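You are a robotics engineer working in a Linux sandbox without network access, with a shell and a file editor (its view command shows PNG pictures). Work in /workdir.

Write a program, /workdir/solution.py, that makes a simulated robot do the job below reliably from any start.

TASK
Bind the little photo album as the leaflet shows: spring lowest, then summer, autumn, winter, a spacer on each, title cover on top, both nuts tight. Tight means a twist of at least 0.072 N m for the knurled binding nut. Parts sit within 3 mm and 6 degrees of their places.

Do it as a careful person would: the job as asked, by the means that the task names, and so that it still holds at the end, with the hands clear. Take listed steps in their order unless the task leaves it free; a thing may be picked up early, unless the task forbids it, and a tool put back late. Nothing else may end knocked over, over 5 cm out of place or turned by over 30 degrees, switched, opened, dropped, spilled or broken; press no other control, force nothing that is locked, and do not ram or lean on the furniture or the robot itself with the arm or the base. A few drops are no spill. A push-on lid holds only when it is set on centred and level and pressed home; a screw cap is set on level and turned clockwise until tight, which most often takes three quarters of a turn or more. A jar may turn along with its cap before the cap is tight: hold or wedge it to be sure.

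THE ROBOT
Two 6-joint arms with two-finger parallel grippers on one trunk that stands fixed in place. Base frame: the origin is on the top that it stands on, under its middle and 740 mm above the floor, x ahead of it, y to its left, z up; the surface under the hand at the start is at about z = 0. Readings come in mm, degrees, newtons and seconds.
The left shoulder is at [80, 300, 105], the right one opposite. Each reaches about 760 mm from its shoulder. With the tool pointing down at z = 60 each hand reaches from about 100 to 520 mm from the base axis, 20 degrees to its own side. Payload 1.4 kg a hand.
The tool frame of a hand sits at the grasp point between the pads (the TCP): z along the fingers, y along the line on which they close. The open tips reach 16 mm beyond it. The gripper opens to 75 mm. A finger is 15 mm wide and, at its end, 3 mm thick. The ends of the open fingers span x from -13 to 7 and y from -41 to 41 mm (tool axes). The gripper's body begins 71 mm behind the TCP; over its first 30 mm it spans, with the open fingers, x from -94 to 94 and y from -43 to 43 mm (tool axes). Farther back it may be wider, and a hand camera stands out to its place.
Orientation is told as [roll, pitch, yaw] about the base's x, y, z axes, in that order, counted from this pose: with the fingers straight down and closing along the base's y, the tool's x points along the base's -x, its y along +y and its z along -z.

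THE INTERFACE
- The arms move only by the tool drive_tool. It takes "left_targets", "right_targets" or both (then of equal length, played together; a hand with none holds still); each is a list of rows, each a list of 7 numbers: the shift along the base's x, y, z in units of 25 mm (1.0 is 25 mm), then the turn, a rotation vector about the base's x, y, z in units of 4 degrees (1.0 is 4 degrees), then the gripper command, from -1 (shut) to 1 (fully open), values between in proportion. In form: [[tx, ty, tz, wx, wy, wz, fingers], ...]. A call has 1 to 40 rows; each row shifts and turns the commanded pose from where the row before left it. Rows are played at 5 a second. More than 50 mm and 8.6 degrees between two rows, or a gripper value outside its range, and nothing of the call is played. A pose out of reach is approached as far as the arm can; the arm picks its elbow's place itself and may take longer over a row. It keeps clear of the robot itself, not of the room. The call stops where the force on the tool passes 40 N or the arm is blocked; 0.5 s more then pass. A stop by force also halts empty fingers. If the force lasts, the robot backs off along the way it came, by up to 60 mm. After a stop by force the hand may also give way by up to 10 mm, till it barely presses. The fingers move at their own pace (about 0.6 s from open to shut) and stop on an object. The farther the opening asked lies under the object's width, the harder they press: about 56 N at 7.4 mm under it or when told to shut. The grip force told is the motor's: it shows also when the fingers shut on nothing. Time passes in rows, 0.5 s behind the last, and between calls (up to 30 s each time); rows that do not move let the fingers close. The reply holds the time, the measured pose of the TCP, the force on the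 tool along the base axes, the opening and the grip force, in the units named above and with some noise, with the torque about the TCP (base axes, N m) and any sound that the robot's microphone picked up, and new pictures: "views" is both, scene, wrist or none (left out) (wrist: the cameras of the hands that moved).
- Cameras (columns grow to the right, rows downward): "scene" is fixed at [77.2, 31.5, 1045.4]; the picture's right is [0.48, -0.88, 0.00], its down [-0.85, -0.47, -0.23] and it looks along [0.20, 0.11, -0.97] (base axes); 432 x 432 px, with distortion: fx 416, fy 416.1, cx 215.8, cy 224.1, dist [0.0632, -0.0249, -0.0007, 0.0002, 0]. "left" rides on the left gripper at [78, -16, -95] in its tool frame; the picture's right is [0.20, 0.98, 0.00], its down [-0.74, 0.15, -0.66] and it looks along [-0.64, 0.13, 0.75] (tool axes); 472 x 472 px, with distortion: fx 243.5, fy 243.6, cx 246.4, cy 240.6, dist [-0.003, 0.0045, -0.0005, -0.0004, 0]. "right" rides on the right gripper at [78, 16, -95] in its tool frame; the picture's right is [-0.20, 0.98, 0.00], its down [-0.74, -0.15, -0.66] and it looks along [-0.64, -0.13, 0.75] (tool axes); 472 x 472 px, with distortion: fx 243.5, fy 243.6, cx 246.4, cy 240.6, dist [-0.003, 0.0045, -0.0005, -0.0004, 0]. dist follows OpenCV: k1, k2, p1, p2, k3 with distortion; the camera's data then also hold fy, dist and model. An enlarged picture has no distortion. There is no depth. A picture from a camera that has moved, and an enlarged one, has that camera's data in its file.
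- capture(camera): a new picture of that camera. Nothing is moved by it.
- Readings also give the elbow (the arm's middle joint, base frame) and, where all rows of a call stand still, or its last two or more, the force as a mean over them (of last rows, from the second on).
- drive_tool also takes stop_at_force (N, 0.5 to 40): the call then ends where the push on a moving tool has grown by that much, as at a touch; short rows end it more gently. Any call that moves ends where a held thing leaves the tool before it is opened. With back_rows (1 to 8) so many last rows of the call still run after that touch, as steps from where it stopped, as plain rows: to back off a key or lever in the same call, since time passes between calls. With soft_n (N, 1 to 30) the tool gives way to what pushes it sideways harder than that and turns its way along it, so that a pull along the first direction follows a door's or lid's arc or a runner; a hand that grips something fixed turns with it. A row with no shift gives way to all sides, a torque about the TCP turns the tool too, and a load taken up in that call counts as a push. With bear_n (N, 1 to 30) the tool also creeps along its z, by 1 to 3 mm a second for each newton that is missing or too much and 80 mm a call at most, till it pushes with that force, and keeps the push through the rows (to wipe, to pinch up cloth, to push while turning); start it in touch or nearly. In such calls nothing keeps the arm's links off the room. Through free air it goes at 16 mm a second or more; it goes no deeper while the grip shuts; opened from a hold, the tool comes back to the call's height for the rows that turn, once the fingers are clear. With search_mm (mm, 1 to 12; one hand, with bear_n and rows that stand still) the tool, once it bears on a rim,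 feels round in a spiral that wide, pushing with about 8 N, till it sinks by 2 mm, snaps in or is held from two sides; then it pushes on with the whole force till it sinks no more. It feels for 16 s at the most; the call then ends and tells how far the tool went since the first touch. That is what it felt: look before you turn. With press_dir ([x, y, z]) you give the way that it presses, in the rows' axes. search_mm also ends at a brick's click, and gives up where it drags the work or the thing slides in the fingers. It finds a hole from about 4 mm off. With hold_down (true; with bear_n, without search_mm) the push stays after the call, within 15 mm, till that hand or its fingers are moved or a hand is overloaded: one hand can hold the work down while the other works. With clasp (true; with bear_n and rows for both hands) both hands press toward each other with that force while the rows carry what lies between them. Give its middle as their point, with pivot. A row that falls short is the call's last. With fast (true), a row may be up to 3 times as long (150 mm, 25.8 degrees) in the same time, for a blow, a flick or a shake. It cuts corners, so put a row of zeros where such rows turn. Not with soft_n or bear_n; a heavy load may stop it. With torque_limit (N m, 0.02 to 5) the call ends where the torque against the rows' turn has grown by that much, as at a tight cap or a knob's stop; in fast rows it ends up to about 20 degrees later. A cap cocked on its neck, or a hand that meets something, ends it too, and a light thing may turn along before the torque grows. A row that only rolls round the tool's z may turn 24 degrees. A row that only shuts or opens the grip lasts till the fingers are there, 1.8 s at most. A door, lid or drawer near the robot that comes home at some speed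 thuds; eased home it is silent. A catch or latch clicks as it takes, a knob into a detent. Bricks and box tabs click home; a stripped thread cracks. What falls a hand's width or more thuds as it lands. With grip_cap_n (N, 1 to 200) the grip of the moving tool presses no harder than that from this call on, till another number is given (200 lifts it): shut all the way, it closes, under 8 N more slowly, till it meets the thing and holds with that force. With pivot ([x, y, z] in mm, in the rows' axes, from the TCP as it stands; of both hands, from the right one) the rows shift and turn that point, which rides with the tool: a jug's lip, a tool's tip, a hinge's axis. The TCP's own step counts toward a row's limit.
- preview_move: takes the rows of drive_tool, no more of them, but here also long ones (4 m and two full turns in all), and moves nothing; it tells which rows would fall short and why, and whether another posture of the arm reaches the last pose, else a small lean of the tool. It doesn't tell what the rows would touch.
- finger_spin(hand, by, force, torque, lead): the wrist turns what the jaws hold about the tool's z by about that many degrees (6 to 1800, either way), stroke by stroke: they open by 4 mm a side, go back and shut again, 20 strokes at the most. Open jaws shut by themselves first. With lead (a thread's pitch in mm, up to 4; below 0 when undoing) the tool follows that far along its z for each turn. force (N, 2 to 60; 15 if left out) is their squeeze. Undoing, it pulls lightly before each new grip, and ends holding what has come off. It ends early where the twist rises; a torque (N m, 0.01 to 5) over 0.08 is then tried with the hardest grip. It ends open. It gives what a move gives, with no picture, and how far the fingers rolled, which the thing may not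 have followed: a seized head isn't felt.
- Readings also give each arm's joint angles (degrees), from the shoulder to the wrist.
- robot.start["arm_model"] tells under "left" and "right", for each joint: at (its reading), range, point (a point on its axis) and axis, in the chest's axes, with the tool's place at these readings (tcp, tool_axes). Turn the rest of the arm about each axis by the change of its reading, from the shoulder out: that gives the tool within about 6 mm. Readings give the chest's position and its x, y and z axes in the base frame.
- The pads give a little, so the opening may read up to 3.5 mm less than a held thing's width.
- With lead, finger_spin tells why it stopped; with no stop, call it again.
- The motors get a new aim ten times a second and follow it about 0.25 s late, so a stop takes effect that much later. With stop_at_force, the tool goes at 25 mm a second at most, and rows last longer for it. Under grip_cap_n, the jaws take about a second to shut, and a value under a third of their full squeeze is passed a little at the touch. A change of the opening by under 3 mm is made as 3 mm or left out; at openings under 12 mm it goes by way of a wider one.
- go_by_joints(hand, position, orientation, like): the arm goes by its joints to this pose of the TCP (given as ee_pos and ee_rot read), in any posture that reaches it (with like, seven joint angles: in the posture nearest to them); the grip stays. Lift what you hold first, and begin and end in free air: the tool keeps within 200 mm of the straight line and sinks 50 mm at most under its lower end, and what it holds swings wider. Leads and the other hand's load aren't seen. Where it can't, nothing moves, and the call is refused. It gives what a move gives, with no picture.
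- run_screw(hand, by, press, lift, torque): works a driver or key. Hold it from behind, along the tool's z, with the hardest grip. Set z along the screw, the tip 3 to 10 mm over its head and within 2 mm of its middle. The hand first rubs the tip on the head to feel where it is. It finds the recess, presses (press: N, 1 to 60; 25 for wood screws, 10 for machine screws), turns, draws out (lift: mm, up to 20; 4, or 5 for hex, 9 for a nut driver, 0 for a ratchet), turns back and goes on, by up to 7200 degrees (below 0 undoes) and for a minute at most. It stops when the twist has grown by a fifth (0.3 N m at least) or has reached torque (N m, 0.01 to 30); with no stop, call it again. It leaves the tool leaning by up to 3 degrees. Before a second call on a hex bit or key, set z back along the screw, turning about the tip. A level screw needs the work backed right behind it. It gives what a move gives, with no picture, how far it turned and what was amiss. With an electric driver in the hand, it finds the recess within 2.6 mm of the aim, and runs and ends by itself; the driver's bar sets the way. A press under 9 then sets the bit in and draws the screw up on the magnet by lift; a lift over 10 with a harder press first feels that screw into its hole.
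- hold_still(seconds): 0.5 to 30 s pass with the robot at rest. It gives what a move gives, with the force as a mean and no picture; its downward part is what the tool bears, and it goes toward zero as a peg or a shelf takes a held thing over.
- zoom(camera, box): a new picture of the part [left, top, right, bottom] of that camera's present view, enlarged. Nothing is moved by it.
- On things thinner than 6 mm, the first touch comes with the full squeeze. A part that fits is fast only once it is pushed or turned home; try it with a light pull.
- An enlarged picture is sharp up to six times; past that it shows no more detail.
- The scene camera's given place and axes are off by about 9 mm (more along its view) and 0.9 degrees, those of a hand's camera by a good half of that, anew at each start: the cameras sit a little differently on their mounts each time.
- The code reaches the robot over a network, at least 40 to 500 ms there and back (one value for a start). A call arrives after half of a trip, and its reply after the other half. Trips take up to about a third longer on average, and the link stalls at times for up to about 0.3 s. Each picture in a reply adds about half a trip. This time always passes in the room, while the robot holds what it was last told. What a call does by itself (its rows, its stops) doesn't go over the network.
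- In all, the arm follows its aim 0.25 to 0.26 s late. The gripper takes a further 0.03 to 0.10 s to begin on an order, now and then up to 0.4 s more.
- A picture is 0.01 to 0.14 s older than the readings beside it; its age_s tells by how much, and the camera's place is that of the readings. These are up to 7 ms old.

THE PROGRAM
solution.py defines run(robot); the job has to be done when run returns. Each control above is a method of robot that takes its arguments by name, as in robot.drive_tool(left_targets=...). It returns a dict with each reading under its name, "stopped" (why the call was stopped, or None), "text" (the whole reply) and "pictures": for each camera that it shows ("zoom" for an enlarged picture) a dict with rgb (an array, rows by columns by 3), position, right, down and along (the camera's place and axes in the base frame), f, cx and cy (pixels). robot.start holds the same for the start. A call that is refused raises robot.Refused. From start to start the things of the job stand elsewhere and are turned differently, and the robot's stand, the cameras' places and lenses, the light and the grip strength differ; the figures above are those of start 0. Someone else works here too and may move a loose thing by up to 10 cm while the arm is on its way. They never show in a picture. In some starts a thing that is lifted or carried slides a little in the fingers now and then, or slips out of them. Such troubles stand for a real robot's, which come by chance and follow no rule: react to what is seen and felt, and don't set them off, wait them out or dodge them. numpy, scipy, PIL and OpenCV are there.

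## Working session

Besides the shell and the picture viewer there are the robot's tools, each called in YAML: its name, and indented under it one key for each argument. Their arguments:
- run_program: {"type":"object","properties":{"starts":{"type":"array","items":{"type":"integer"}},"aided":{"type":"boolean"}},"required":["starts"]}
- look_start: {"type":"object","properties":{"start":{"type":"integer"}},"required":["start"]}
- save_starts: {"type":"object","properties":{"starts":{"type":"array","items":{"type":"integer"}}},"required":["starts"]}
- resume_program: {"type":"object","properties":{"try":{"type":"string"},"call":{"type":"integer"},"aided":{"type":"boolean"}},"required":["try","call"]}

Start 0 reads:
time: 0.0
left_ee_pos: [396.8, 296.6, 110.2]
left_ee_rot: [-0.3, 1.5, 0.1]
left_force: [0.4, -0.4, 1.0]
left_torque: [0.0, 0.0, 0.02]
left_grip_width: 74.9
left_grip_force: 0.0
left_joint angles: [0.4, 25.8, 0.0, 76.5, 79.2, 89.7, 0.4]
left_elbow: [195.0, 299.0, 342.9]
right_ee_pos: [387.5, -220.9, 118.5]
right_ee_rot: [-0.2, 2.0, 0.1]
right_force: [0.8, -0.3, 0.0]
right_torque: [0.0, -0.05, 0.0]
right_grip_width: 74.9
right_grip_force: 0.1
right_joint angles: [12.0, 26.2, 0.0, 74.1, 81.8, 89.8, 11.9]
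right_elbow: [193.0, -272.0, 341.9]
chest position: [0.2, 0.1, 104.9]
chest axes: [[1.0, 0.0, 0.0], [0.0, 1.0, 0.0], [0.0, 0.0, 1.0]]
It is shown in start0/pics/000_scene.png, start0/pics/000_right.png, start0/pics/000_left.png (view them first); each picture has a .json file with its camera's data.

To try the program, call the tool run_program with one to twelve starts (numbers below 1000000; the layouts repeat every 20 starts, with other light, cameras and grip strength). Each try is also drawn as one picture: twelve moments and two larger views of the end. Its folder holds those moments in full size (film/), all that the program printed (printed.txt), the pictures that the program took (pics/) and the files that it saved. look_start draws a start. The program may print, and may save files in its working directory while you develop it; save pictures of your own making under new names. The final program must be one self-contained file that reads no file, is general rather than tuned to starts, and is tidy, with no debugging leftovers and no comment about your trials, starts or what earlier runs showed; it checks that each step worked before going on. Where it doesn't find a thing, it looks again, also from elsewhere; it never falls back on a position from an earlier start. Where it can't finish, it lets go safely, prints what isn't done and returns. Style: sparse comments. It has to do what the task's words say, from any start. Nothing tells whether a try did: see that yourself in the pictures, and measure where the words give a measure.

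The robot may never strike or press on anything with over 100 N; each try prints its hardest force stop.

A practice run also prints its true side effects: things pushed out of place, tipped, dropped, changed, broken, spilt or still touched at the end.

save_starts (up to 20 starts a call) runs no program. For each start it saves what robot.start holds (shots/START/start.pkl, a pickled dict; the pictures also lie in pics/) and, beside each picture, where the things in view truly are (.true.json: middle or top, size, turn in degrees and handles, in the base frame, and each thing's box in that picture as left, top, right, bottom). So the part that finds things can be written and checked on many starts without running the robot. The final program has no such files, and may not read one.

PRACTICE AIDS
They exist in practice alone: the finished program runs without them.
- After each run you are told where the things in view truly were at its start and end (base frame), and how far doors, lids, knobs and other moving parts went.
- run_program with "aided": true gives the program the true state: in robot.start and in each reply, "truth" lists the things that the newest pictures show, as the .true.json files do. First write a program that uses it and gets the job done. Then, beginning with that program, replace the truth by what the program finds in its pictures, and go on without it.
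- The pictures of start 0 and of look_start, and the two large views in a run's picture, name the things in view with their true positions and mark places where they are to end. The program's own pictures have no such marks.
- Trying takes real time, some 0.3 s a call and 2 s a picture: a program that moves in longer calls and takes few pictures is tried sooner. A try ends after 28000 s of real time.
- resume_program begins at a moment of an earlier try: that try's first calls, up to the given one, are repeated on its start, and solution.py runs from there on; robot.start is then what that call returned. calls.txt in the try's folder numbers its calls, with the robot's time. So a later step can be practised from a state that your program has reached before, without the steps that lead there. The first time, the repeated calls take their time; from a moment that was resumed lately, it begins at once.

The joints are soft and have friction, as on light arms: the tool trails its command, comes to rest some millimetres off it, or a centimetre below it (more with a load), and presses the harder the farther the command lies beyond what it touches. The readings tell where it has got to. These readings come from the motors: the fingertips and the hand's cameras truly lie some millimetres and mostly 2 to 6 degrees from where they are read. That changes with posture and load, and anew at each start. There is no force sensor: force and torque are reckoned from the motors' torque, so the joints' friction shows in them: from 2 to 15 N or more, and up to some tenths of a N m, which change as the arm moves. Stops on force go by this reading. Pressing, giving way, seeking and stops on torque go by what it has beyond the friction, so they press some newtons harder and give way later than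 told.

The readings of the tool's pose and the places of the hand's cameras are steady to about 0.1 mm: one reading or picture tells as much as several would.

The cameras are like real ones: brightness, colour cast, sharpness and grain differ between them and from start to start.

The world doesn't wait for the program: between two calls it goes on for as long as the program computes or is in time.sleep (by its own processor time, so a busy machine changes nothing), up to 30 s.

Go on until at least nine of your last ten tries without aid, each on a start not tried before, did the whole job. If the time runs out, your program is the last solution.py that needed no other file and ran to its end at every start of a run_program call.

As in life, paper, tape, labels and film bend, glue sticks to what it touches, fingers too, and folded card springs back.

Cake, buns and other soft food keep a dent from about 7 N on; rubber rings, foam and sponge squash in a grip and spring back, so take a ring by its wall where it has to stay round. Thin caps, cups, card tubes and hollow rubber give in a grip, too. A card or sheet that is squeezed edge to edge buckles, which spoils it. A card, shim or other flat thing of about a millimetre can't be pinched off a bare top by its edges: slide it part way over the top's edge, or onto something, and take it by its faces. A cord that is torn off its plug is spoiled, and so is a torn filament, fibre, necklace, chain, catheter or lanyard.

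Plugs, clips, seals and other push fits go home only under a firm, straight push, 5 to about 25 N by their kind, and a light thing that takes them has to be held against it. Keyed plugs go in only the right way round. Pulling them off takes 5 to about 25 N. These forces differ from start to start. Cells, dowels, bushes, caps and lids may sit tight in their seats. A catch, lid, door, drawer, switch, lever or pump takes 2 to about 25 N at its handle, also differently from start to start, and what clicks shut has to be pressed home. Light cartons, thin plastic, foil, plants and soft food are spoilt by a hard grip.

```bash
cd /workdir; ls -laR . | head -50; cat start0/pics/*.json; nproc; free -g; python3 -c "import numpy, scipy, cv2, PIL; print(numpy.__version__, scipy.__version__, cv2.__version__, PIL.__version__)"
```

```text
.:
total 16
drwxr-xr-x  4 agent agent 4096 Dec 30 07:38 .
drwxr-xr-x 22 root  root  4096 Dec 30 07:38 ..
drwxr-xr-x  2 agent agent 4096 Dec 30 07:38 pics
drwxr-xr-x  3 agent agent 4096 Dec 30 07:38 start0

./pics:
total 8
drwxr-xr-x 2 agent agent 4096 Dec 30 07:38 .
drwxr-xr-x 4 agent agent 4096 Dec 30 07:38 ..

./start0:
total 12
drwxr-xr-x 3 agent agent 4096 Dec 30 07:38 .
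drwxr-xr-x 4 agent agent 4096 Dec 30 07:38 ..
drwxr-xr-x 2 agent agent 4096 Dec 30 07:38 pics

./start0/pics:
total 904
drwxr-xr-x 2 agent agent   4096 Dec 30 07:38 .
drwxr-xr-x 3 agent agent   4096 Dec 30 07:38 ..
-rw-r--r-- 1 agent agent    274 Jan  1  1970 000_left.json
-rw-r--r-- 1 agent agent 311317 Jan  1  1970 000_left.png
-rw-r--r-- 1 agent agent    274 Jan  1  1970 000_right.json
-rw-r--r-- 1 agent agent 290442 Jan  1  1970 000_right.png
-rw-r--r-- 1 agent agent    272 Jan  1  1970 000_scene.json
-rw-r--r-- 1 agent agent 295857 Jan  1  1970 000_scene.png
{"position": [321.5, 281.7, 206.8], "right": [-0.2049, 0.9787, 0.0012], "down": [0.7551, 0.1573, 0.6365], "along": [0.6228, 0.1314, -0.7712], "f": 243.5, "cx": 246.4, "cy": 240.6, "fy": 243.6, "dist": [-0.003, 0.0045, -0.0005, -0.0004, 0], "model": "radial", "age_s": 0.032}{"position": [313.3, -204.0, 215.8], "right": [0.201, 0.9796, -0.01], "down": [0.7611, -0.1497, 0.6312], "along": [0.6168, -0.1344, -0.7756], "f": 243.5, "cx": 246.4, "cy": 240.6, "fy": 243.6, "dist": [-0.003, 0.0045, -0.0005, -0.0004, 0], "model": "radial", "age_s": 0.041}{"position": [77.2, 31.5, 1045.4], "right": [0.4794, -0.8776, 0.0], "down": [-0.8538, -0.4664, -0.2313], "along": [0.203, 0.1109, -0.9729], "f": 416.0, "cx": 215.8, "cy": 224.1, "fy": 416.1, "dist": [0.0632, -0.0249, -0.0007, 0.0002, 0], "model": "radial", "age_s": 0.061}2
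               total        used        free      shared  buff/cache   available
Mem:               3           0           3           0           0           3
Swap:              0           0           0
2.3.5 1.16.1 4.12.0 12.3.0
```

View /workdir/start0/pics/000_scene.png

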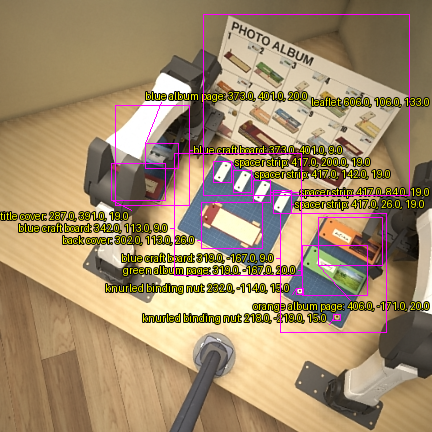

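View /workdir/start0/pics/000_right.png

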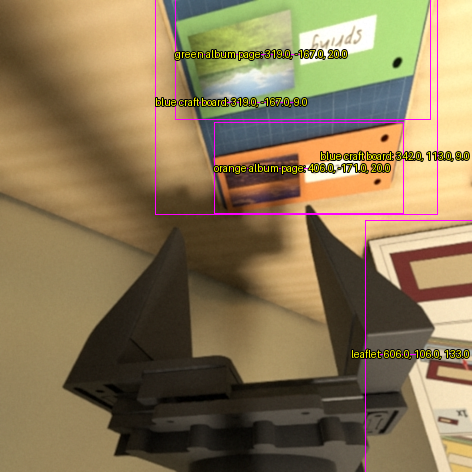

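View /workdir/start0/pics/000_left.png

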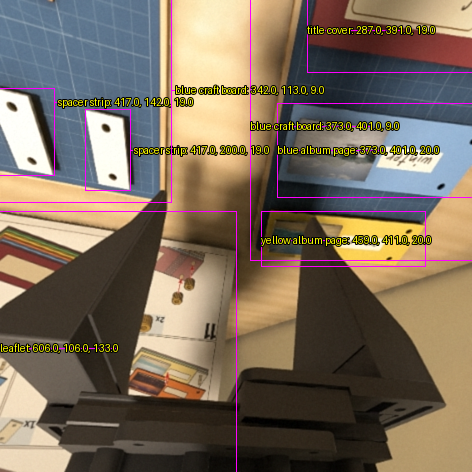

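save_starts:
  starts: [0,1,2,3,4,5,6,7,8,9,10,11,12,13,14,15,16,17,18,19]

```text
shots/0: start.pkl, pics/000_scene.true.json, pics/000_right.true.json, pics/000_left.true.json
shots/1: start.pkl, pics/000_scene.true.json, pics/000_right.true.json, pics/000_left.true.json
shots/2: start.pkl, pics/000_scene.true.json, pics/000_right.true.json, pics/000_left.true.json
shots/3: start.pkl, pics/000_scene.true.json, pics/000_right.true.json, pics/000_left.true.json
shots/4: start.pkl, pics/000_scene.true.json, pics/000_right.true.json, pics/000_left.true.json
shots/5: start.pkl, pics/000_scene.true.json, pics/000_right.true.json, pics/000_left.true.json
shots/6: start.pkl, pics/000_scene.true.json, pics/000_right.true.json, pics/000_left.true.json
shots/7: start.pkl, pics/000_scene.true.json, pics/000_right.true.json, pics/000_left.true.json
shots/8: start.pkl, pics/000_scene.true.json, pics/000_right.true.json, pics/000_left.true.json
shots/9: start.pkl, pics/000_scene.true.json, pics/000_right.true.json, pics/000_left.true.json
shots/10: start.pkl, pics/000_scene.true.json, pics/000_right.true.json, pics/000_left.true.json
shots/11: start.pkl, pics/000_scene.true.json, pics/000_right.true.json, pics/000_left.true.json
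shots/12: start.pkl, pics/000_scene.true.json, pics/000_right.true.json, pics/000_left.true.json
shots/13: start.pkl, pics/000_scene.true.json, pics/000_right.true.json, pics/000_left.true.json
shots/14: start.pkl, pics/000_scene.true.json, pics/000_right.true.json, pics/000_left.true.json
shots/15: start.pkl, pics/000_scene.true.json, pics/000_right.true.json, pics/000_left.true.json
shots/16: start.pkl, pics/000_scene.true.json, pics/000_right.true.json, pics/000_left.true.json
shots/17: start.pkl, pics/000_scene.true.json, pics/000_right.true.json, pics/000_left.true.json
shots/18: start.pkl, pics/000_scene.true.json, pics/000_right.true.json, pics/000_left.true.json
shots/19: start.pkl, pics/000_scene.true.json, pics/000_right.true.json, pics/000_left.true.json
```

```bash
cd /workdir; ls -R shots/0; cat shots/0/pics/000_scene.true.json; echo; python3 -c "
import pickle
d=pickle.load(open('shots/0/start.pkl','rb'))
for k,v in d.items():
    if k=='pictures':
        for c,p in v.items():
            print(c,{kk:(vv.shape if hasattr(vv,'shape') and kk=='rgb' else vv) for kk,vv in p.items()})
    else: print(k,repr(v))
"
```

```text
shots/0:
pics
start.pkl

shots/0/pics:
000_left.json
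000_left.png
000_left.true.json
000_right.json
000_right.png
000_right.true.json
000_scene.json
000_scene.png
000_scene.true.json
{"time_s": 0.0, "things": [{"name": "green album page", "centre": [319.0, -167.0, 20.0], "size": [150.0, 56.0, 5.0], "yaw": -92.0, "tilt": 0, "foot_top_z": [17.0, 22.0], "box": [302, 245, 367, 295]}, {"name": "spacer strip", "centre": [417.0, 200.0, 19.0], "size": [24.0, 56.0, 3.0], "yaw": -90.0, "tilt": 0, "foot_top_z": [17.0, 20.0], "box": [213, 161, 231, 182]}, {"name": "yellow album page", "centre": [459.0, 411.0, 20.0], "size": [150.0, 56.0, 5.0], "yaw": -83.0, "tilt": 0, "foot_top_z": [17.0, 22.0]}, {"name": "spacer strip", "centre": [417.0, 142.0, 19.0], "size": [24.0, 56.0, 3.0], "yaw": -90.0, "tilt": 0, "foot_top_z": [17.0, 20.0], "box": [233, 170, 251, 192]}, {"name": "orange album page", "centre": [406.0, -171.0, 20.0], "size": [150.0, 56.0, 5.0], "yaw": -92.0, "tilt": 0, "foot_top_z": [17.0, 22.0], "box": [318, 217, 382, 265]}, {"name": "spacer strip", "centre": [417.0, 84.0, 19.0], "size": [24.0, 56.0, 3.0], "yaw": -90.0, "tilt": 0, "foot_top_z": [17.0, 20.0], "box": [253, 180, 270, 202]}, {"name": "blue album page", "centre": [373.0, 401.0, 20.0], "size": [150.0, 56.0, 5.0], "yaw": -83.0, "tilt": 0, "foot_top_z": [17.0, 22.0], "box": [145, 143, 178, 168]}, {"name": "spacer strip", "centre": [417.0, 26.0, 19.0], "size": [24.0, 56.0, 3.0], "yaw": -90.0, "tilt": 0, "foot_top_z": [17.0, 20.0], "box": [273, 190, 291, 213]}, {"name": "title cover", "centre": [287.0, 391.0, 19.0], "size": [150.0, 56.0, 3.0], "yaw": -83.0, "tilt": 0, "foot_top_z": [17.0, 20.0], "box": [111, 163, 165, 200]}, {"name": "knurled binding nut", "centre": [232.0, -114.0, 15.0], "size": [14.0, 14.0, 12.0], "yaw": 55.0, "tilt": 0, "foot_top_z": [9.0, 21.0], "box":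 [296, 288, 303, 294]}, {"name": "knurled binding nut", "centre": [218.0, -219.0, 15.0], "size": [14.0, 14.0, 12.0], "yaw": 35.0, "tilt": 0, "foot_top_z": [9.0, 21.0], "box": [333, 314, 340, 320]}, {"name": "blue craft board", "centre": [319.0, -167.0, 9.0], "size": [170.0, 244.0, 17.0], "yaw": -92.0, "tilt": 0, "foot_top_z": [0.0, 17.0], "box": [280, 213, 386, 332]}, {"name": "blue craft board", "centre": [373.0, 401.0, 9.0], "size": [170.0, 244.0, 17.0], "yaw": -83.0, "tilt": 0, "foot_top_z": [0.0, 17.0], "box": [115, 105, 189, 205]}, {"name": "blue craft board", "centre": [342.0, 113.0, 9.0], "size": [250.0, 240.0, 17.0], "yaw": -90.0, "tilt": 0, "foot_top_z": [0.0, 17.0], "box": [174, 153, 301, 275]}, {"name": "back cover", "centre": [302.0, 113.0, 26.0], "size": [150.0, 56.0, 33.0], "yaw": -90.0, "tilt": 0, "foot_top_z": [9.0, 42.0], "box": [201, 202, 262, 248]}, {"name": "leaflet", "centre": [606.0, 106.0, 133.0], "size": [420.0, 193.0, 265.0], "yaw": -90.0, "tilt": 0, "foot_top_z": [0.0, 265.0], "box": [203, 14, 409, 195]}]}
stopped None
text 'time: 0.0\nleft_ee_pos: [396.8, 296.6, 110.2]\nleft_ee_rot: [-0.3, 1.5, 0.1]\nleft_force: [0.4, -0.4, 1.0]\nleft_torque: [0.0, 0.0, 0.02]\nleft_grip_width: 74.9\nleft_grip_force: 0.0\nleft_joint angles: [0.4, 25.8, 0.0, 76.5, 79.2, 89.7, 0.4]\nleft_elbow: [195.0, 299.0, 342.9]\nright_ee_pos: [387.5, -220.9, 118.5]\nright_ee_rot: [-0.2, 2.0, 0.1]\nright_force: [0.8, -0.3, 0.0]\nright_torque: [0.0, -0.05, 0.0]\nright_grip_width: 74.9\nright_grip_force: 0.1\nright_joint angles: [12.0, 26.2, 0.0, 74.1, 81.8, 89.8, 11.9]\nright_elbow: [193.0, -272.0, 341.9]\nchest position: [0.2, 0.1, 104.9]\nchest axes: [[1.0, 0.0, 0.0], [0.0, 1.0, 0.0], [0.0, 0.0, 1.0]]'
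time 0.0
left_ee_pos [396.8, 296.6, 110.2]
left_ee_rot [-0.3, 1.5, 0.1]
left_force [0.4, -0.4, 1.0]
left_torque [0.0, 0.0, 0.02]
left_grip_width 74.9
left_grip_force 0.0
left_joint angles [0.4, 25.8, 0.0, 76.5, 79.2, 89.7, 0.4]
left_elbow [195.0, 299.0, 342.9]
right_ee_pos [387.5, -220.9, 118.5]
right_ee_rot [-0.2, 2.0, 0.1]
right_force [0.8, -0.3, 0.0]
right_torque [0.0, -0.05, 0.0]
right_grip_width 74.9
right_grip_force 0.1
right_joint angles [12.0, 26.2, 0.0, 74.1, 81.8, 89.8, 11.9]
right_elbow [193.0, -272.0, 341.9]
chest position [0.2, 0.1, 104.9]
chest axes [[1.0, 0.0, 0.0], [0.0, 1.0, 0.0], [0.0, 0.0, 1.0]]
scene {'position': array([  77.2,   31.5, 1045.4]), 'right': array([ 0.4794, -0.8776,  0.    ]), 'down': array([-0.8538, -0.4664, -0.2313]), 'along': array([ 0.203 ,  0.1109, -0.9729]), 'f': 416.0, 'cx': 215.8, 'cy': 224.1, 'fy': 416.1, 'dist': array([ 0.0632, -0.0249, -0.0007,  0.0002,  0.    ]), 'model': 'radial', 'age_s': 0.061, 'rgb': (432, 432, 3)}
right {'position': array([ 313.3, -204. ,  215.8]), 'right': array([ 0.201 ,  0.9796, -0.01  ]), 'down': array([ 0.7611, -0.1497,  0.6312]), 'along': array([ 0.6168, -0.1344, -0.7756]), 'f': 243.5, 'cx': 246.4, 'cy': 240.6, 'fy': 243.6, 'dist': array([-0.003 ,  0.0045, -0.0005, -0.0004,  0.    ]), 'model': 'radial', 'age_s': 0.041, 'rgb': (472, 472, 3)}
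left {'position': array([321.5, 281.7, 206.8]), 'right': array([-0.2049,  0.9787,  0.0012]), 'down': array([0.7551, 0.1573, 0.6365]), 'along': array([ 0.6228,  0.1314, -0.7712]), 'f': 243.5, 'cx': 246.4, 'cy': 240.6, 'fy': 243.6, 'dist': array([-0.003 ,  0.0045, -0.0005, -0.0004,  0.    ]), 'model': 'radial', 'age_s': 0.032, 'rgb': (472, 472, 3)}
arm_model {'left': {'at': [0.37, 25.81, 0.0, 76.48, 79.24, 89.71, 0.45], 'range': [[-148.0, 173.0], [-88.0, 118.0], [0.0, 0.0], [2.0, 175.0], [-88.0, 88.0], [2.0, 178.0], [-118.0, 118.0]], 'point': [[60.0, 300.0, -40.9], [80.0, 299.8, 0.0], [80.0, 299.8, 0.0], [194.9, 299.1, 237.7], [447.1, 297.5, 244.2], [484.6, 297.2, 169.1], [444.2, 297.3, 134.9]], 'axis': [[0.0, 0.0, -1.0], [0.0065, 1.0, 0.0], [0.0, 0.0, 0.0], [0.0065, 1.0, 0.0], [0.0065, 1.0, 0.0], [0.9996, -0.0065, -0.0268], [0.0268, 0.0049, 0.9996]], 'slides': [False, False, False, False, False, False, False], 'tcp': [396.7, 296.6, 5.1], 'tool_axes': [[-0.9996, -0.0013, 0.0268], [-0.0014, 1.0, -0.0049], [-0.0268, -0.0049, -0.9996]]}, 'right': {'at': [11.96, 26.15, 0.0, 74.1, 81.76, 89.79, 11.9], 'range': [[-148.0, 173.0], [-88.0, 118.0], [0.0, 0.0], [2.0, 175.0], [-88.0, 88.0], [2.0, 178.0], [-118.0, 118.0]], 'point': [[60.0, -300.0, -40.9], [79.6, -295.8, 0.0], [79.6, -295.8, 0.0], [193.4, -271.7, 237.0], [439.7, -219.5, 252.4], [475.8, -211.9, 177.1], [435.9, -220.2, 143.2]], 'axis': [[0.0, 0.0, 1.0], [-0.2072, 0.9783, 0.0], [0.0, 0.0, 0.0], [-0.2072, 0.9783, 0.0], [-0.2072, 0.9783, 0.0], [-0.9777, -0.2071, 0.0352], [-0.0352, -0.0036, -0.9994]], 'slides': [False, False, False, False, False, False, False], 'tcp': [387.3, -220.8, 13.8], 'tool_axes': [[-0.9994, -0.001, 0.0352], [-0.0011, 1.0, -0.0036], [-0.0352, -0.0036, -0.9994]]}}
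```

```bash
cd /workdir; python3 -c "
import json,pickle
for s in range(20):
    T={}
    L=[]
    for c in ['scene','left','right']:
        for t in json.load(open(f'shots/{s}/pics/000_{c}.true.json'))['things']:
            k=(t['name'],tuple(t['centre']))
            if k not in T: T[k]=t
    d=pickle.load(open(f'shots/{s}/start.pkl','rb'))
    print('---',s, d['left_ee_pos'], d['right_ee_pos'], d['pictures']['scene']['position'], d['pictures']['scene']['f'])
    print('; '.join(f\"{t['name'].replace(' album page','').replace('knurled binding ','').replace('blue craft ','').replace(' strip','')} {int(t['centre'][0])},{int(t['centre'][1])},{int(t['centre'][2])} y{int(t['yaw'])}\" for t in sorted(T.values(),key=lambda t:t['name'])))
"
python3 -c "
from PIL import Image
W=Image.new('RGB',(432*4,432*3))
for s in range(12):
    W.paste(Image.open(f'/workdir/shots/{s}/pics/000_scene.png'),((s%4)*432,(s//4)*432))
W.save('/workdir/m1.png')
"
```

```text
--- 0 [396.8, 296.6, 110.2] [387.5, -220.9, 118.5] [  77.2   31.5 1045.4] 416.0
back cover 302,113,26 y-90; blue 373,401,20 y-83; board 319,-167,9 y-92; board 373,401,9 y-83; board 342,113,9 y-90; green 319,-167,20 y-92; nut 232,-114,15 y55; nut 218,-219,15 y35; leaflet 606,106,133 y-90; orange 406,-171,20 y-92; spacer 417,200,19 y-90; spacer 417,142,19 y-90; spacer 417,84,19 y-90; spacer 417,26,19 y-90; title cover 287,391,19 y-83; yellow 459,411,20 y-83
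--- 1 [388.6, 221.1, 147.4] [397.3, -297.3, 117.9] [ -254.  -1127.9   567.9] 588.8
back cover 302,-99,26 y-90; blue 363,170,20 y-85; board 349,-378,9 y-96; board 363,170,9 y-85; board 342,-99,9 y-90; green 349,-378,20 y-96; nut 232,-435,15 y-84; nut 252,-328,15 y-92; leaflet 607,-99,133 y-90; orange 435,-387,20 y-96; spacer 417,-12,19 y-90; spacer 417,-70,19 y-90; spacer 417,-128,19 y-90; spacer 417,-186,19 y-90; title cover 277,161,19 y-85; yellow 450,178,20 y-85
--- 2 [388.0, 220.7, 122.3] [197.1, -626.7, 117.1] [  35.1  -83.2 1069.2] 466.9
back cover 302,-170,26 y-90; blue 324,117,20 y-86; board 324,117,9 y-86; board 341,-417,9 y-92; board 342,-170,9 y-90; green 341,-417,20 y-92; nut 288,-513,6 y-5; nut 257,-469,15 y-58; leaflet 607,-170,133 y-90; orange 428,-421,20 y-92; spacer 417,-83,19 y-90; spacer 417,-141,19 y-90; spacer 417,-199,19 y-90; spacer 417,-257,19 y-90; title cover 238,111,19 y-86; yellow 411,123,20 y-86
--- 3 [387.6, 220.3, 122.4] [396.9, -296.4, 123.9] [ -342.7 -1127.6   490.1] 582.5
back cover 302,-170,26 y-90; blue 361,115,20 y-80; board 361,115,9 y-80; board 342,-415,9 y-90; board 342,-170,9 y-90; green 342,-415,20 y-90; nut 279,-500,15 y120; nut 207,-506,6 y92; leaflet 607,-170,133 y-90; orange 429,-415,20 y-90; spacer 417,-83,19 y-90; spacer 417,-141,19 y-90; spacer 417,-199,19 y-90; spacer 417,-257,19 y-90; title cover 275,100,19 y-80; yellow 447,130,20 y-80
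--- 4 [188.7, 629.1, 110.5] [388.2, -220.2, 119.5] [  80.   160.1 1043.2] 426.8
back cover 302,184,26 y-90; blue 311,459,20 y-70; board 332,-72,9 y-89; board 311,459,9 y-70; board 342,184,9 y-90; green 332,-72,20 y-89; nut 216,-51,15 y16; nut 253,-153,15 y104; orange 419,-69,20 y-89; spacer 417,271,19 y-90; spacer 417,213,19 y-90; spacer 417,155,19 y-90; spacer 417,97,19 y-90; title cover 229,429,19 y-70; yellow 393,489,20 y-70
--- 5 [387.1, 220.8, 107.2] [397.5, -296.6, 118.3] [  74.2  121.4 1016.1] 449.4
back cover 302,-99,26 y-90; blue 363,190,20 y-93; board 363,190,9 y-93; board 342,-344,9 y-90; board 342,-99,9 y-90; green 342,-344,20 y-90; nut 209,-393,6 y87; leaflet 607,-99,133 y-90; orange 429,-344,20 y-90; spacer 417,-12,19 y-90; spacer 417,-70,19 y-90; spacer 417,-128,19 y-90; spacer 417,-186,19 y-90; title cover 277,195,19 y-93; yellow 450,185,20 y-93
--- 6 [396.3, 296.8, 110.7] [386.6, -220.9, 119.0] [  -3.6 -378.3  787.6] 452.6
back cover 302,184,26 y-90; blue 315,443,20 y-89; board 342,184,9 y-90; board 315,443,9 y-89; board 343,-64,9 y-90; green 343,-64,20 y-90; nut 248,-4,15 y-80; nut 258,-99,15 y-90; leaflet 607,184,133 y-90; orange 430,-63,20 y-90; spacer 417,271,19 y-90; spacer 417,213,19 y-90; spacer 417,155,19 y-90; spacer 417,97,19 y-90; title cover 228,442,19 y-89; yellow 402,444,20 y-89
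--- 7 [388.0, 221.4, 125.5] [398.2, -297.1, 117.7] [ -84.6 -823.   411.9] 429.7
back cover 302,-99,26 y-90; blue 344,158,20 y-83; board 323,-344,9 y-88; board 344,158,9 y-83; board 342,-99,9 y-90; green 323,-344,20 y-88; nut 227,-302,15 y-54; nut 234,-422,15 y-156; leaflet 607,-99,133 y-90; orange 410,-341,20 y-88; spacer 417,-12,19 y-90; spacer 417,-70,19 y-90; spacer 417,-128,19 y-90; spacer 417,-186,19 y-90; title cover 258,148,19 y-83; yellow 430,168,20 y-83
--- 8 [187.9, 629.6, 109.6] [388.9, -220.0, 118.5] [  67.3   81.3 1040.6] 371.5
back cover 302,184,26 y-90; blue 321,464,20 y-90; board 337,-60,9 y-91; board 321,464,9 y-90; board 342,184,9 y-90; green 337,-60,20 y-91; nut 277,-144,15 y-23; nut 208,12,6 y87; orange 424,-61,20 y-91; spacer 417,271,19 y-90; spacer 417,213,19 y-90; spacer 417,155,19 y-90; spacer 417,97,19 y-90; title cover 234,464,19 y-90; yellow 408,463,20 y-90
--- 9 [389.2, 219.6, 108.3] [397.1, -296.8, 118.3] [-348.7 -980.2  807.2] 562.0
back cover 302,-170,26 y-90; blue 314,74,20 y-84; board 342,-415,9 y-90; board 342,-170,9 y-90; board 314,74,9 y-84; green 342,-415,20 y-90; nut 263,-486,15 y-29; nut 233,-509,6 y1; leaflet 607,-170,133 y-90; orange 429,-415,20 y-90; spacer 417,-83,19 y-90; spacer 417,-141,19 y-90; spacer 417,-199,19 y-90; spacer 417,-257,19 y-90; title cover 227,65,19 y-84; yellow 400,82,20 y-84
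--- 10 [388.0, 220.6, 122.7] [398.1, -296.9, 117.8] [-204.8  458.7  636.3] 544.2
back cover 302,-170,26 y-90; blue 324,108,20 y-92; board 324,108,9 y-92; board 325,-411,9 y-94; board 342,-170,9 y-90; green 325,-411,20 y-94; nut 238,-439,15 y-94; leaflet 607,-170,133 y-90; orange 412,-417,20 y-94; spacer 417,-83,19 y-90; spacer 417,-141,19 y-90; spacer 417,-199,19 y-90; spacer 417,-257,19 y-90; title cover 237,110,19 y-92; yellow 411,106,20 y-92
--- 11 [193.1, 627.3, 110.4] [388.9, -220.8, 118.9] [ -56.6   92.3 1000.6] 377.2
back cover 302,184,26 y-90; blue 338,461,20 y-97; board 321,-96,9 y-81; board 338,461,9 y-97; board 342,184,9 y-90; green 321,-96,20 y-81; nut 211,-67,15 y151; nut 211,-146,15 y133; orange 407,-83,20 y-81; spacer 417,271,19 y-90; spacer 417,213,19 y-90; spacer 417,155,19 y-90; spacer 417,97,19 y-90; title cover 252,472,19 y-97; yellow 425,450,20 y-97
--- 12 [187.3, 629.7, 111.1] [384.6, -221.5, 120.6] [ -68.1 -108.6 1334.2] 570.9
back cover 302,184,26 y-90; blue 297,449,20 y-86; board 337,-66,9 y-92; board 297,449,9 y-86; board 342,184,9 y-90; green 337,-66,20 y-92; nut 233,5,15 y-35; nut 216,-123,15 y73; orange 424,-68,20 y-92; spacer 417,271,19 y-90; spacer 417,213,19 y-90; spacer 417,155,19 y-90; spacer 417,97,19 y-90; title cover 210,443,19 y-86; yellow 384,456,20 y-86
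--- 13 [387.6, 220.7, 130.3] [396.0, -296.6, 119.6] [  98.6  134.9 1019.6] 468.0
back cover 302,-99,26 y-90; blue 352,186,20 y-83; board 352,186,9 y-83; board 328,-349,9 y-88; board 342,-99,9 y-90; green 328,-349,20 y-88; nut 220,-289,15 y162; nut 212,-410,15 y159; leaflet 607,-99,133 y-90; orange 415,-346,20 y-88; spacer 417,-12,19 y-90; spacer 417,-70,19 y-90; spacer 417,-128,19 y-90; spacer 417,-186,19 y-90; title cover 266,175,19 y-83; yellow 439,196,20 y-83
--- 14 [388.3, 221.0, 121.3] [189.1, -628.0, 117.5] [  51.1 -352.6 1043.9] 409.4
back cover 302,-170,26 y-90; blue 299,106,20 y-72; board 299,106,9 y-72; board 342,-415,9 y-90; board 342,-170,9 y-90; green 342,-415,20 y-90; nut 466,-508,6 y-36; nut 309,-512,7 y-2; leaflet 607,-170,133 y-90; orange 429,-415,20 y-90; spacer 417,-83,19 y-90; spacer 417,-141,19 y-90; spacer 417,-199,19 y-90; spacer 417,-257,19 y-90; title cover 216,78,19 y-72; yellow 381,133,20 y-72
--- 15 [387.4, 220.7, 132.5] [396.6, -297.1, 119.3] [-210.4  412.3  652.4] 490.5
back cover 302,-170,26 y-90; blue 316,79,20 y-90; board 342,-170,9 y-90; board 306,-406,9 y-95; board 316,79,9 y-90; green 306,-406,20 y-95; nut 211,-347,15 y-116; nut 258,-501,6 y-61; leaflet 607,-170,133 y-90; orange 392,-413,20 y-95; spacer 417,-83,19 y-90; spacer 417,-141,19 y-90; spacer 417,-199,19 y-90; spacer 417,-257,19 y-90; title cover 229,79,19 y-90; yellow 403,79,20 y-90
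--- 16 [387.4, 220.9, 132.3] [201.7, -623.6, 116.8] [ -68.2  -43.6 1025.7] 484.4
back cover 302,-170,26 y-90; blue 317,109,20 y-97; board 317,109,9 y-97; board 342,-415,9 y-90; board 342,-170,9 y-90; green 342,-415,20 y-90; nut 282,-509,6 y2; nut 233,-385,15 y-165; leaflet 607,-170,133 y-90; orange 429,-415,20 y-90; spacer 417,-83,19 y-90; spacer 417,-141,19 y-90; spacer 417,-199,19 y-90; spacer 417,-257,19 y-90; title cover 231,119,19 y-97; yellow 403,99,20 y-97
--- 17 [387.8, 220.3, 122.7] [201.7, -623.8, 116.6] [  38.6   68.5 1049.8] 484.9
back cover 302,-170,26 y-90; blue 346,120,20 y-90; board 346,120,9 y-90; board 342,-415,9 y-90; board 342,-170,9 y-90; green 342,-415,20 y-90; nut 235,-454,15 y95; nut 283,-498,15 y0; leaflet 604,-162,133 y-89; orange 429,-415,20 y-90; spacer 417,-83,19 y-90; spacer 417,-141,19 y-90; spacer 417,-199,19 y-90; spacer 417,-257,19 y-90; title cover 259,121,19 y-90; yellow 433,120,20 y-90
--- 18 [387.3, 220.6, 133.6] [397.8, -296.6, 117.2] [ 51.1 185.8 986.7] 494.7
back cover 302,-99,26 y-90; blue 345,179,20 y-74; board 345,179,9 y-74; board 332,-351,9 y-91; board 342,-99,9 y-90; green 332,-351,20 y-91; nut 214,-293,15 y-175; nut 235,-425,15 y-95; leaflet 607,-99,133 y-90; orange 419,-352,20 y-91; spacer 417,-12,19 y-90; spacer 417,-70,19 y-90; spacer 417,-128,19 y-90; spacer 417,-186,19 y-90; title cover 261,155,19 y-74; yellow 428,203,20 y-74
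--- 19 [396.5, 296.3, 110.7] [386.7, -220.6, 118.9] [-205.7 -315.8 1181.2] 588.8
back cover 302,184,26 y-90; blue 359,462,20 y-84; board 342,184,9 y-90; board 337,-67,9 y-85; board 359,462,9 y-84; green 337,-67,20 y-85; nut 268,-149,15 y-90; nut 211,1,15 y-21; leaflet 607,184,133 y-90; orange 423,-60,20 y-85; spacer 417,271,19 y-90; spacer 417,213,19 y-90; spacer 417,155,19 y-90; spacer 417,97,19 y-90; title cover 273,452,19 y-84; yellow 446,472,20 y-84
```

View /workdir/m1.png

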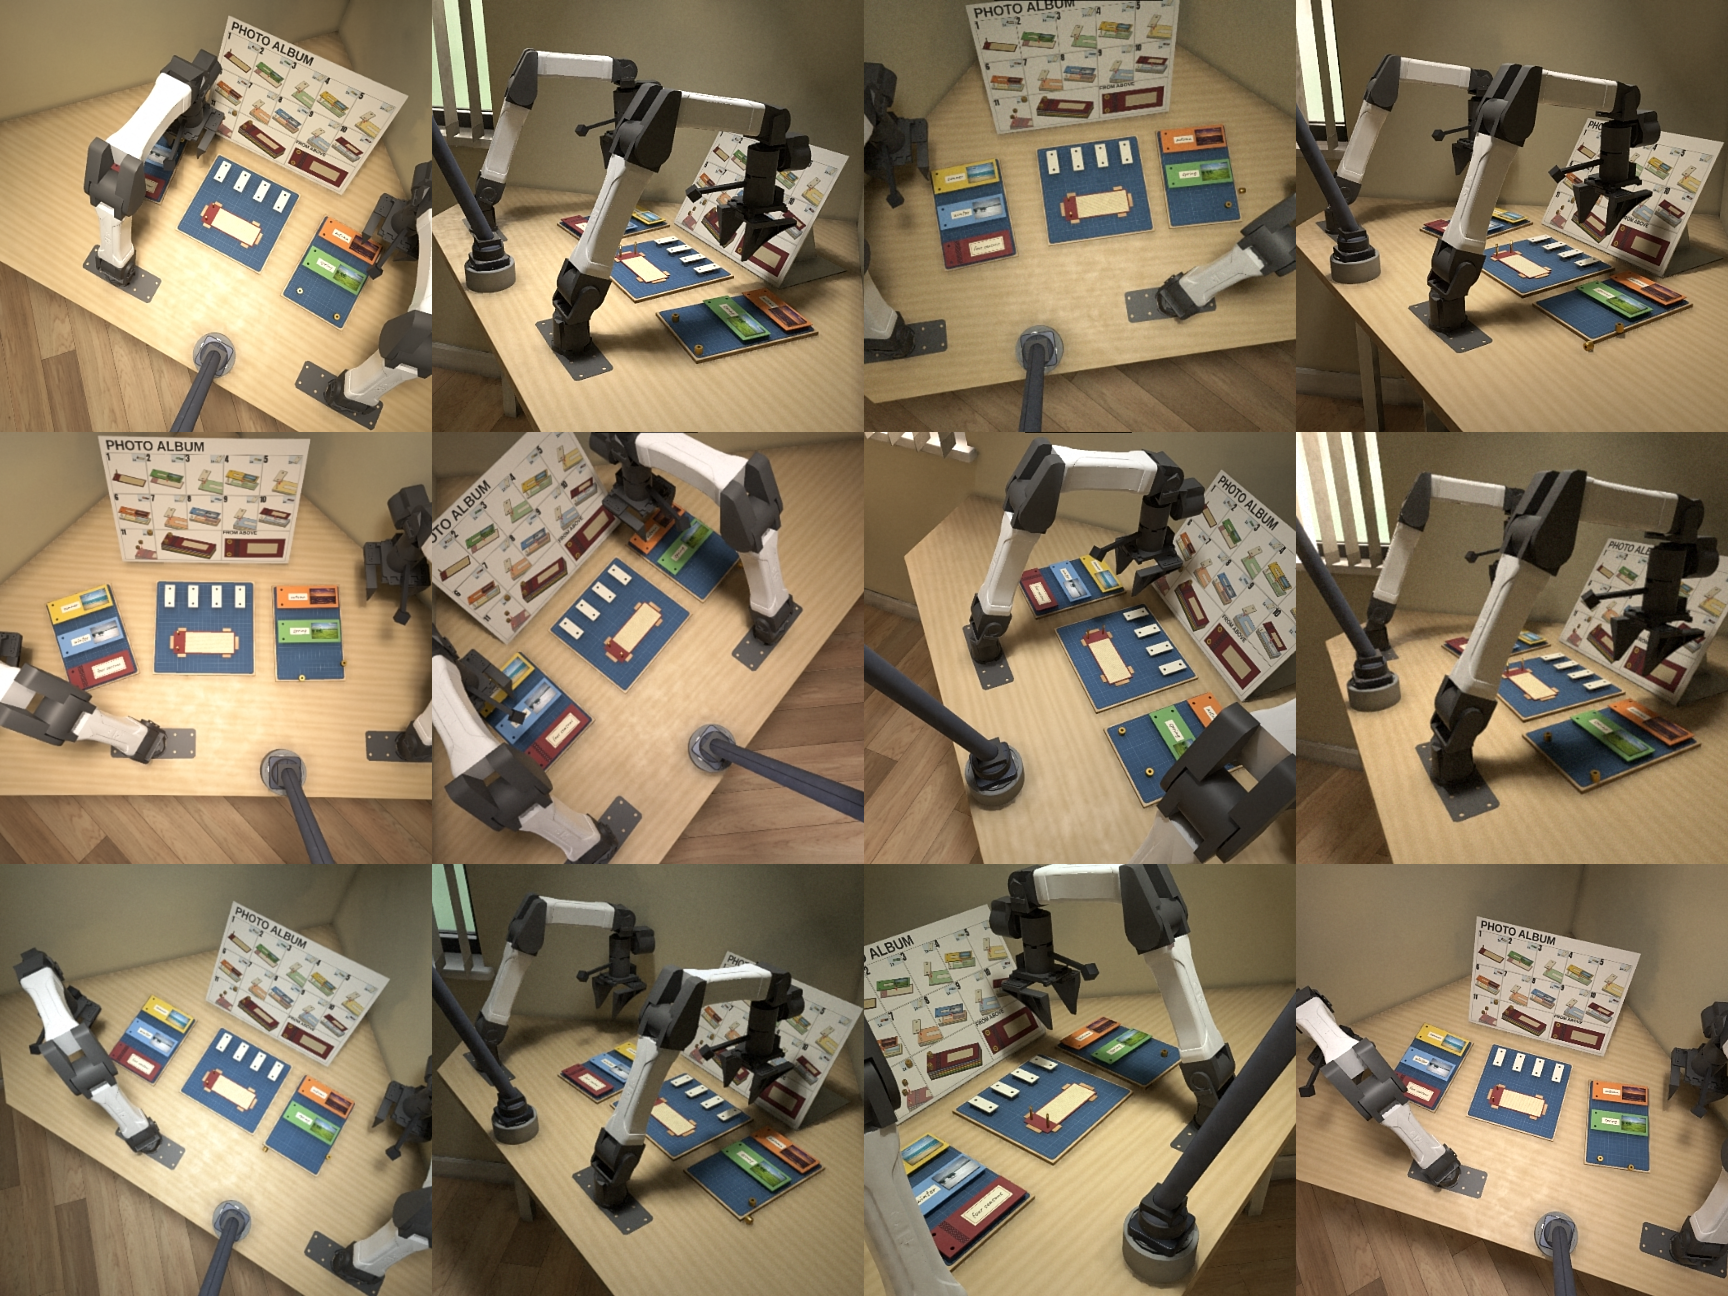

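```bash
cd /workdir; cat > solution.py <<'EOF'
import numpy as np
def run(robot):
    for box in ([95,0,315,140],[100,10,210,75],[200,10,310,75],[100,65,215,135],[200,65,315,135],[165,185,245,245],[155,145,255,190],[40,145,145,260],[265,145,355,255]):
        r=robot.zoom(camera="scene",box=box)
        print(r["text"], r["pictures"]["zoom"]["rgb"].shape)
    print(robot.start["truth"])
    print([m for m in dir(robot) if not m.startswith("_")])
EOF
```

```text
(no output)
```

run_program:
  starts: [4]
  aided: true

```text
start 4: the program ran to its end; ended at 1 s after 9 calls; force stops 0; side effects: none; picture: runs/002_start4/film.png
truly, at the start (base frame, mm): green album page middle [332.0, -72.0, 20.0], turned -89.0 degrees; spacer strip middle [417.0, 271.0, 19.0], turned -90.0 degrees; yellow album page middle [393.0, 489.0, 20.0], turned -70.0 degrees; spacer strip middle [417.0, 213.0, 19.0], turned -90.0 degrees; orange album page middle [419.0, -69.0, 20.0], turned -89.0 degrees; spacer strip middle [417.0, 155.0, 19.0], turned -90.0 degrees; blue album page middle [311.0, 459.0, 20.0], turned -70.0 degrees; spacer strip middle [417.0, 97.0, 19.0], turned -90.0 degrees; title cover middle [229.0, 429.0, 19.0], turned -70.0 degrees; knurled binding nut middle [216.0, -51.0, 15.0], turned 16.0 degrees; knurled binding nut middle [253.0, -153.0, 15.0], turned 104.0 degrees; blue craft board middle [332.0, -72.0, 9.0], turned -89.0 degrees; blue craft board middle [311.0, 459.0, 9.0], turned -70.0 degrees; blue craft board middle [342.0, 184.0, 9.0], turned -90.0 degrees; back cover middle [302.0, 184.0, 26.0], turned -90.0 degrees
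truly, at the end (base frame, mm): green album page middle [332.0, -72.0, 20.0], turned -89.0 degrees; spacer strip middle [417.0, 271.0, 19.0], turned -90.0 degrees; yellow album page middle [393.0, 489.0, 20.0], turned -70.0 degrees; spacer strip middle [417.0, 213.0, 19.0], turned -90.0 degrees; orange album page middle [419.0, -69.0, 20.0], turned -89.0 degrees; spacer strip middle [417.0, 155.0, 19.0], turned -90.0 degrees; blue album page middle [311.0, 459.0, 20.0], turned -70.0 degrees; spacer strip middle [417.0, 97.0, 19.0], turned -90.0 degrees; title cover middle [229.0, 429.0, 19.0], turned -70.0 degrees; knurled binding nut middle [216.0, -51.0, 15.0], turned 16.0 degrees; knurled binding nut middle [253.0, -153.0, 15.0], turned 104.0 degrees; blue craft board middle [332.0, -72.0, 9.0], turned -89.0 degrees; blue craft board middle [311.0, 459.0, 9.0], turned -70.0 degrees; blue craft board middle [342.0, 184.0, 9.0], turned -90.0 degrees; back cover middle [302.0, 184.0, 26.0], turned -90.0 degrees
3.79 times; it has an f, cx and cy of its own (432, 432, 3)
3.78 times; it has an f, cx and cy of its own (432, 432, 3)
5.40 times; it has an f, cx and cy of its own (432, 432, 3)
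4.33 times; it has an f, cx and cy of its own (432, 432, 3)
3.77 times; it has an f, cx and cy of its own (432, 432, 3)
3.94 times; it has an f, cx and cy of its own (432, 432, 3)
[{'name': 'green album page', 'centre': [332.0, -72.0, 20.0], 'size': [150.0, 56.0, 5.0], 'yaw': -89.0, 'tilt': 0, 'foot_top_z': [17.0, 22.0]}, {'name': 'spacer strip', 'centre': [417.0, 271.0, 19.0], 'size': [24.0, 56.0, 3.0], 'yaw': -90.0, 'tilt': 0, 'foot_top_z': [17.0, 20.0]}, {'name': 'yellow album page', 'centre': [393.0, 489.0, 20.0], 'size': [150.0, 56.0, 5.0], 'yaw': -70.0, 'tilt': 0, 'foot_top_z': [17.0, 22.0]}, {'name': 'spacer strip', 'centre': [417.0, 213.0, 19.0], 'size': [24.0, 56.0, 3.0], 'yaw': -90.0, 'tilt': 0, 'foot_top_z': [17.0, 20.0]}, {'name': 'orange album page', 'centre': [419.0, -69.0, 20.0], 'size': [150.0, 56.0, 5.0], 'yaw': -89.0, 'tilt': 0, 'foot_top_z': [17.0, 22.0]}, {'name': 'spacer strip', 'centre': [417.0, 155.0, 19.0], 'size': [24.0, 56.0, 3.0], 'yaw': -90.0, 'tilt': 0, 'foot_top_z': [17.0, 20.0]}, {'name': 'blue album page', 'centre': [311.0, 459.0, 20.0], 'size': [150.0, 56.0, 5.0], 'yaw': -70.0, 'tilt': 0, 'foot_top_z': [17.0, 22.0]}, {'name': 'spacer strip', 'centre': [417.0, 97.0, 19.0], 'size': [24.0, 56.0, 3.0], 'yaw': -90.0, 'tilt': 0, 'foot_top_z': [17.0, 20.0]}, {'name': 'title cover', 'centre': [229.0, 429.0, 19.0], 'size': [150.0, 56.0, 3.0], 'yaw': -70.0, 'tilt': 0, 'foot_top_z': [17.0, 20.0]}, {'name': 'knurled binding nut', 'centre': [216.0, -51.0, 15.0], 'size': [14.0, 14.0, 12.0], 'yaw': 16.0, 'tilt': 0, 'foot_top_z': [9.0, 21.0]}, {'name': 'knurled binding nut', 'centre': [253.0, -153.0, 15.0], 'size': [14.0, 14.0, 12.0], 'yaw': 104.0, 'tilt': 0, 'foot_top_z': [9.0, 21.0]}, {'name': 'blue craft board', 'centre': [332.0, -72.0, 9.0], 'size':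 [170.0, 244.0, 17.0], 'yaw': -89.0, 'tilt': 0, 'foot_top_z': [0.0, 17.0]}, {'name': 'blue craft board', 'centre': [311.0, 459.0, 9.0], 'size': [170.0, 244.0, 17.0], 'yaw': -70.0, 'tilt': 0, 'foot_top_z': [0.0, 17.0]}, {'name': 'blue craft board', 'centre': [342.0, 184.0, 9.0], 'size': [250.0, 240.0, 17.0], 'yaw': -90.0, 'tilt': 0, 'foot_top_z': [0.0, 17.0]}, {'name': 'back cover', 'centre': [302.0, 184.0, 26.0], 'size': [150.0, 56.0, 33.0], 'yaw': -90.0, 'tilt': 0, 'foot_top_z': [9.0, 42.0]}]
['Refused', 'start']
```

```bash
cd /workdir; ls -R runs; cat runs/002_start4/calls.txt; cat > mont.py <<'EOF'
import sys
from PIL import Image, ImageDraw
def mont(files,out,cols=3,size=None):
    ims=[Image.open(f).convert('RGB') for f in files]
    if size: ims=[i.resize((size,int(size*i.height/i.width)),Image.LANCZOS) for i in ims]
    w=max(i.width for i in ims);h=max(i.height for i in ims)
    rows=(len(ims)+cols-1)//cols
    W=Image.new('RGB',(w*cols,h*rows))
    for k,i in enumerate(ims):
        d=ImageDraw.Draw(i); d.text((3,3),files[k].split('/')[-1],fill=(255,0,255))
        W.paste(i,((k%cols)*w,(k//cols)*h))
    W.save(out)
if __name__=='__main__':
    mont(sys.argv[4:],sys.argv[1],int(sys.argv[2]),int(sys.argv[3]) or None)
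EOF
python3 mont.py m1.png 3 600 runs/002_start4/pics/*zoom*.png; cat runs/002_start4/pics/*zoom*.json | head -c 700
```

```text
runs:
002_start4

runs/002_start4:
calls.txt
film
film.png
pics
printed.txt
solution.py

runs/002_start4/film:
00_0s.png
01_0s.png
02_0s.png
03_0s.png
04_0s.png
05_0s.png
06_1s.png
07_1s.png
08_1s.png
09_1s.png
10_1s.png
11_1s.png

runs/002_start4/pics:
000_left.json
000_left.png
000_right.json
000_right.png
000_scene.json
000_scene.png
001_zoom.json
001_zoom.png
002_zoom.json
002_zoom.png
003_zoom.json
003_zoom.png
004_zoom.json
004_zoom.png
005_zoom.json
005_zoom.png
006_zoom.json
006_zoom.png
007_zoom.json
007_zoom.png
008_zoom.json
008_zoom.png
009_zoom.json
009_zoom.png
1 0.1 s zoom
2 0.1 s zoom
3 0.2 s zoom
4 0.3 s zoom
5 0.4 s zoom
6 0.4 s zoom
7 0.5 s zoom
8 0.6 s zoom
9 0.7 s zoom
{"position": [80.0, 160.1, 1043.2], "right": [0.0001, -1.0, 0.0], "down": [-0.9832, -0.0001, -0.1827], "along": [0.1827, 0.0, -0.9832], "f": 844.0, "cx": 237.0, "cy": 436.3, "age_s": 0.033}{"position": [80.0, 160.1, 1043.2], "right": [0.0001, -1.0, 0.0], "down": [-0.9832, -0.0001, -0.1827], "along": [0.1827, 0.0, -0.9832], "f": 1696.2, "cx": 454.8, "cy": 876.8, "age_s": 0.046}{"position": [80.0, 160.1, 1043.2], "right": [0.0001, -1.0, 0.0], "down": [-0.9832, -0.0001, -0.1827], "along": [0.1827, 0.0, -0.9832], "f": 1693.7, "cx": 62.0, "cy": 875.5, "age_s": 0.026}{"position": [80.0, 160.1, 1043.2], "right": [0.0001, -1.0, 0.0], "down": [-0.9832, -0.0001, -0.1827], "along": [0.1827, 0.0, -0.983
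```

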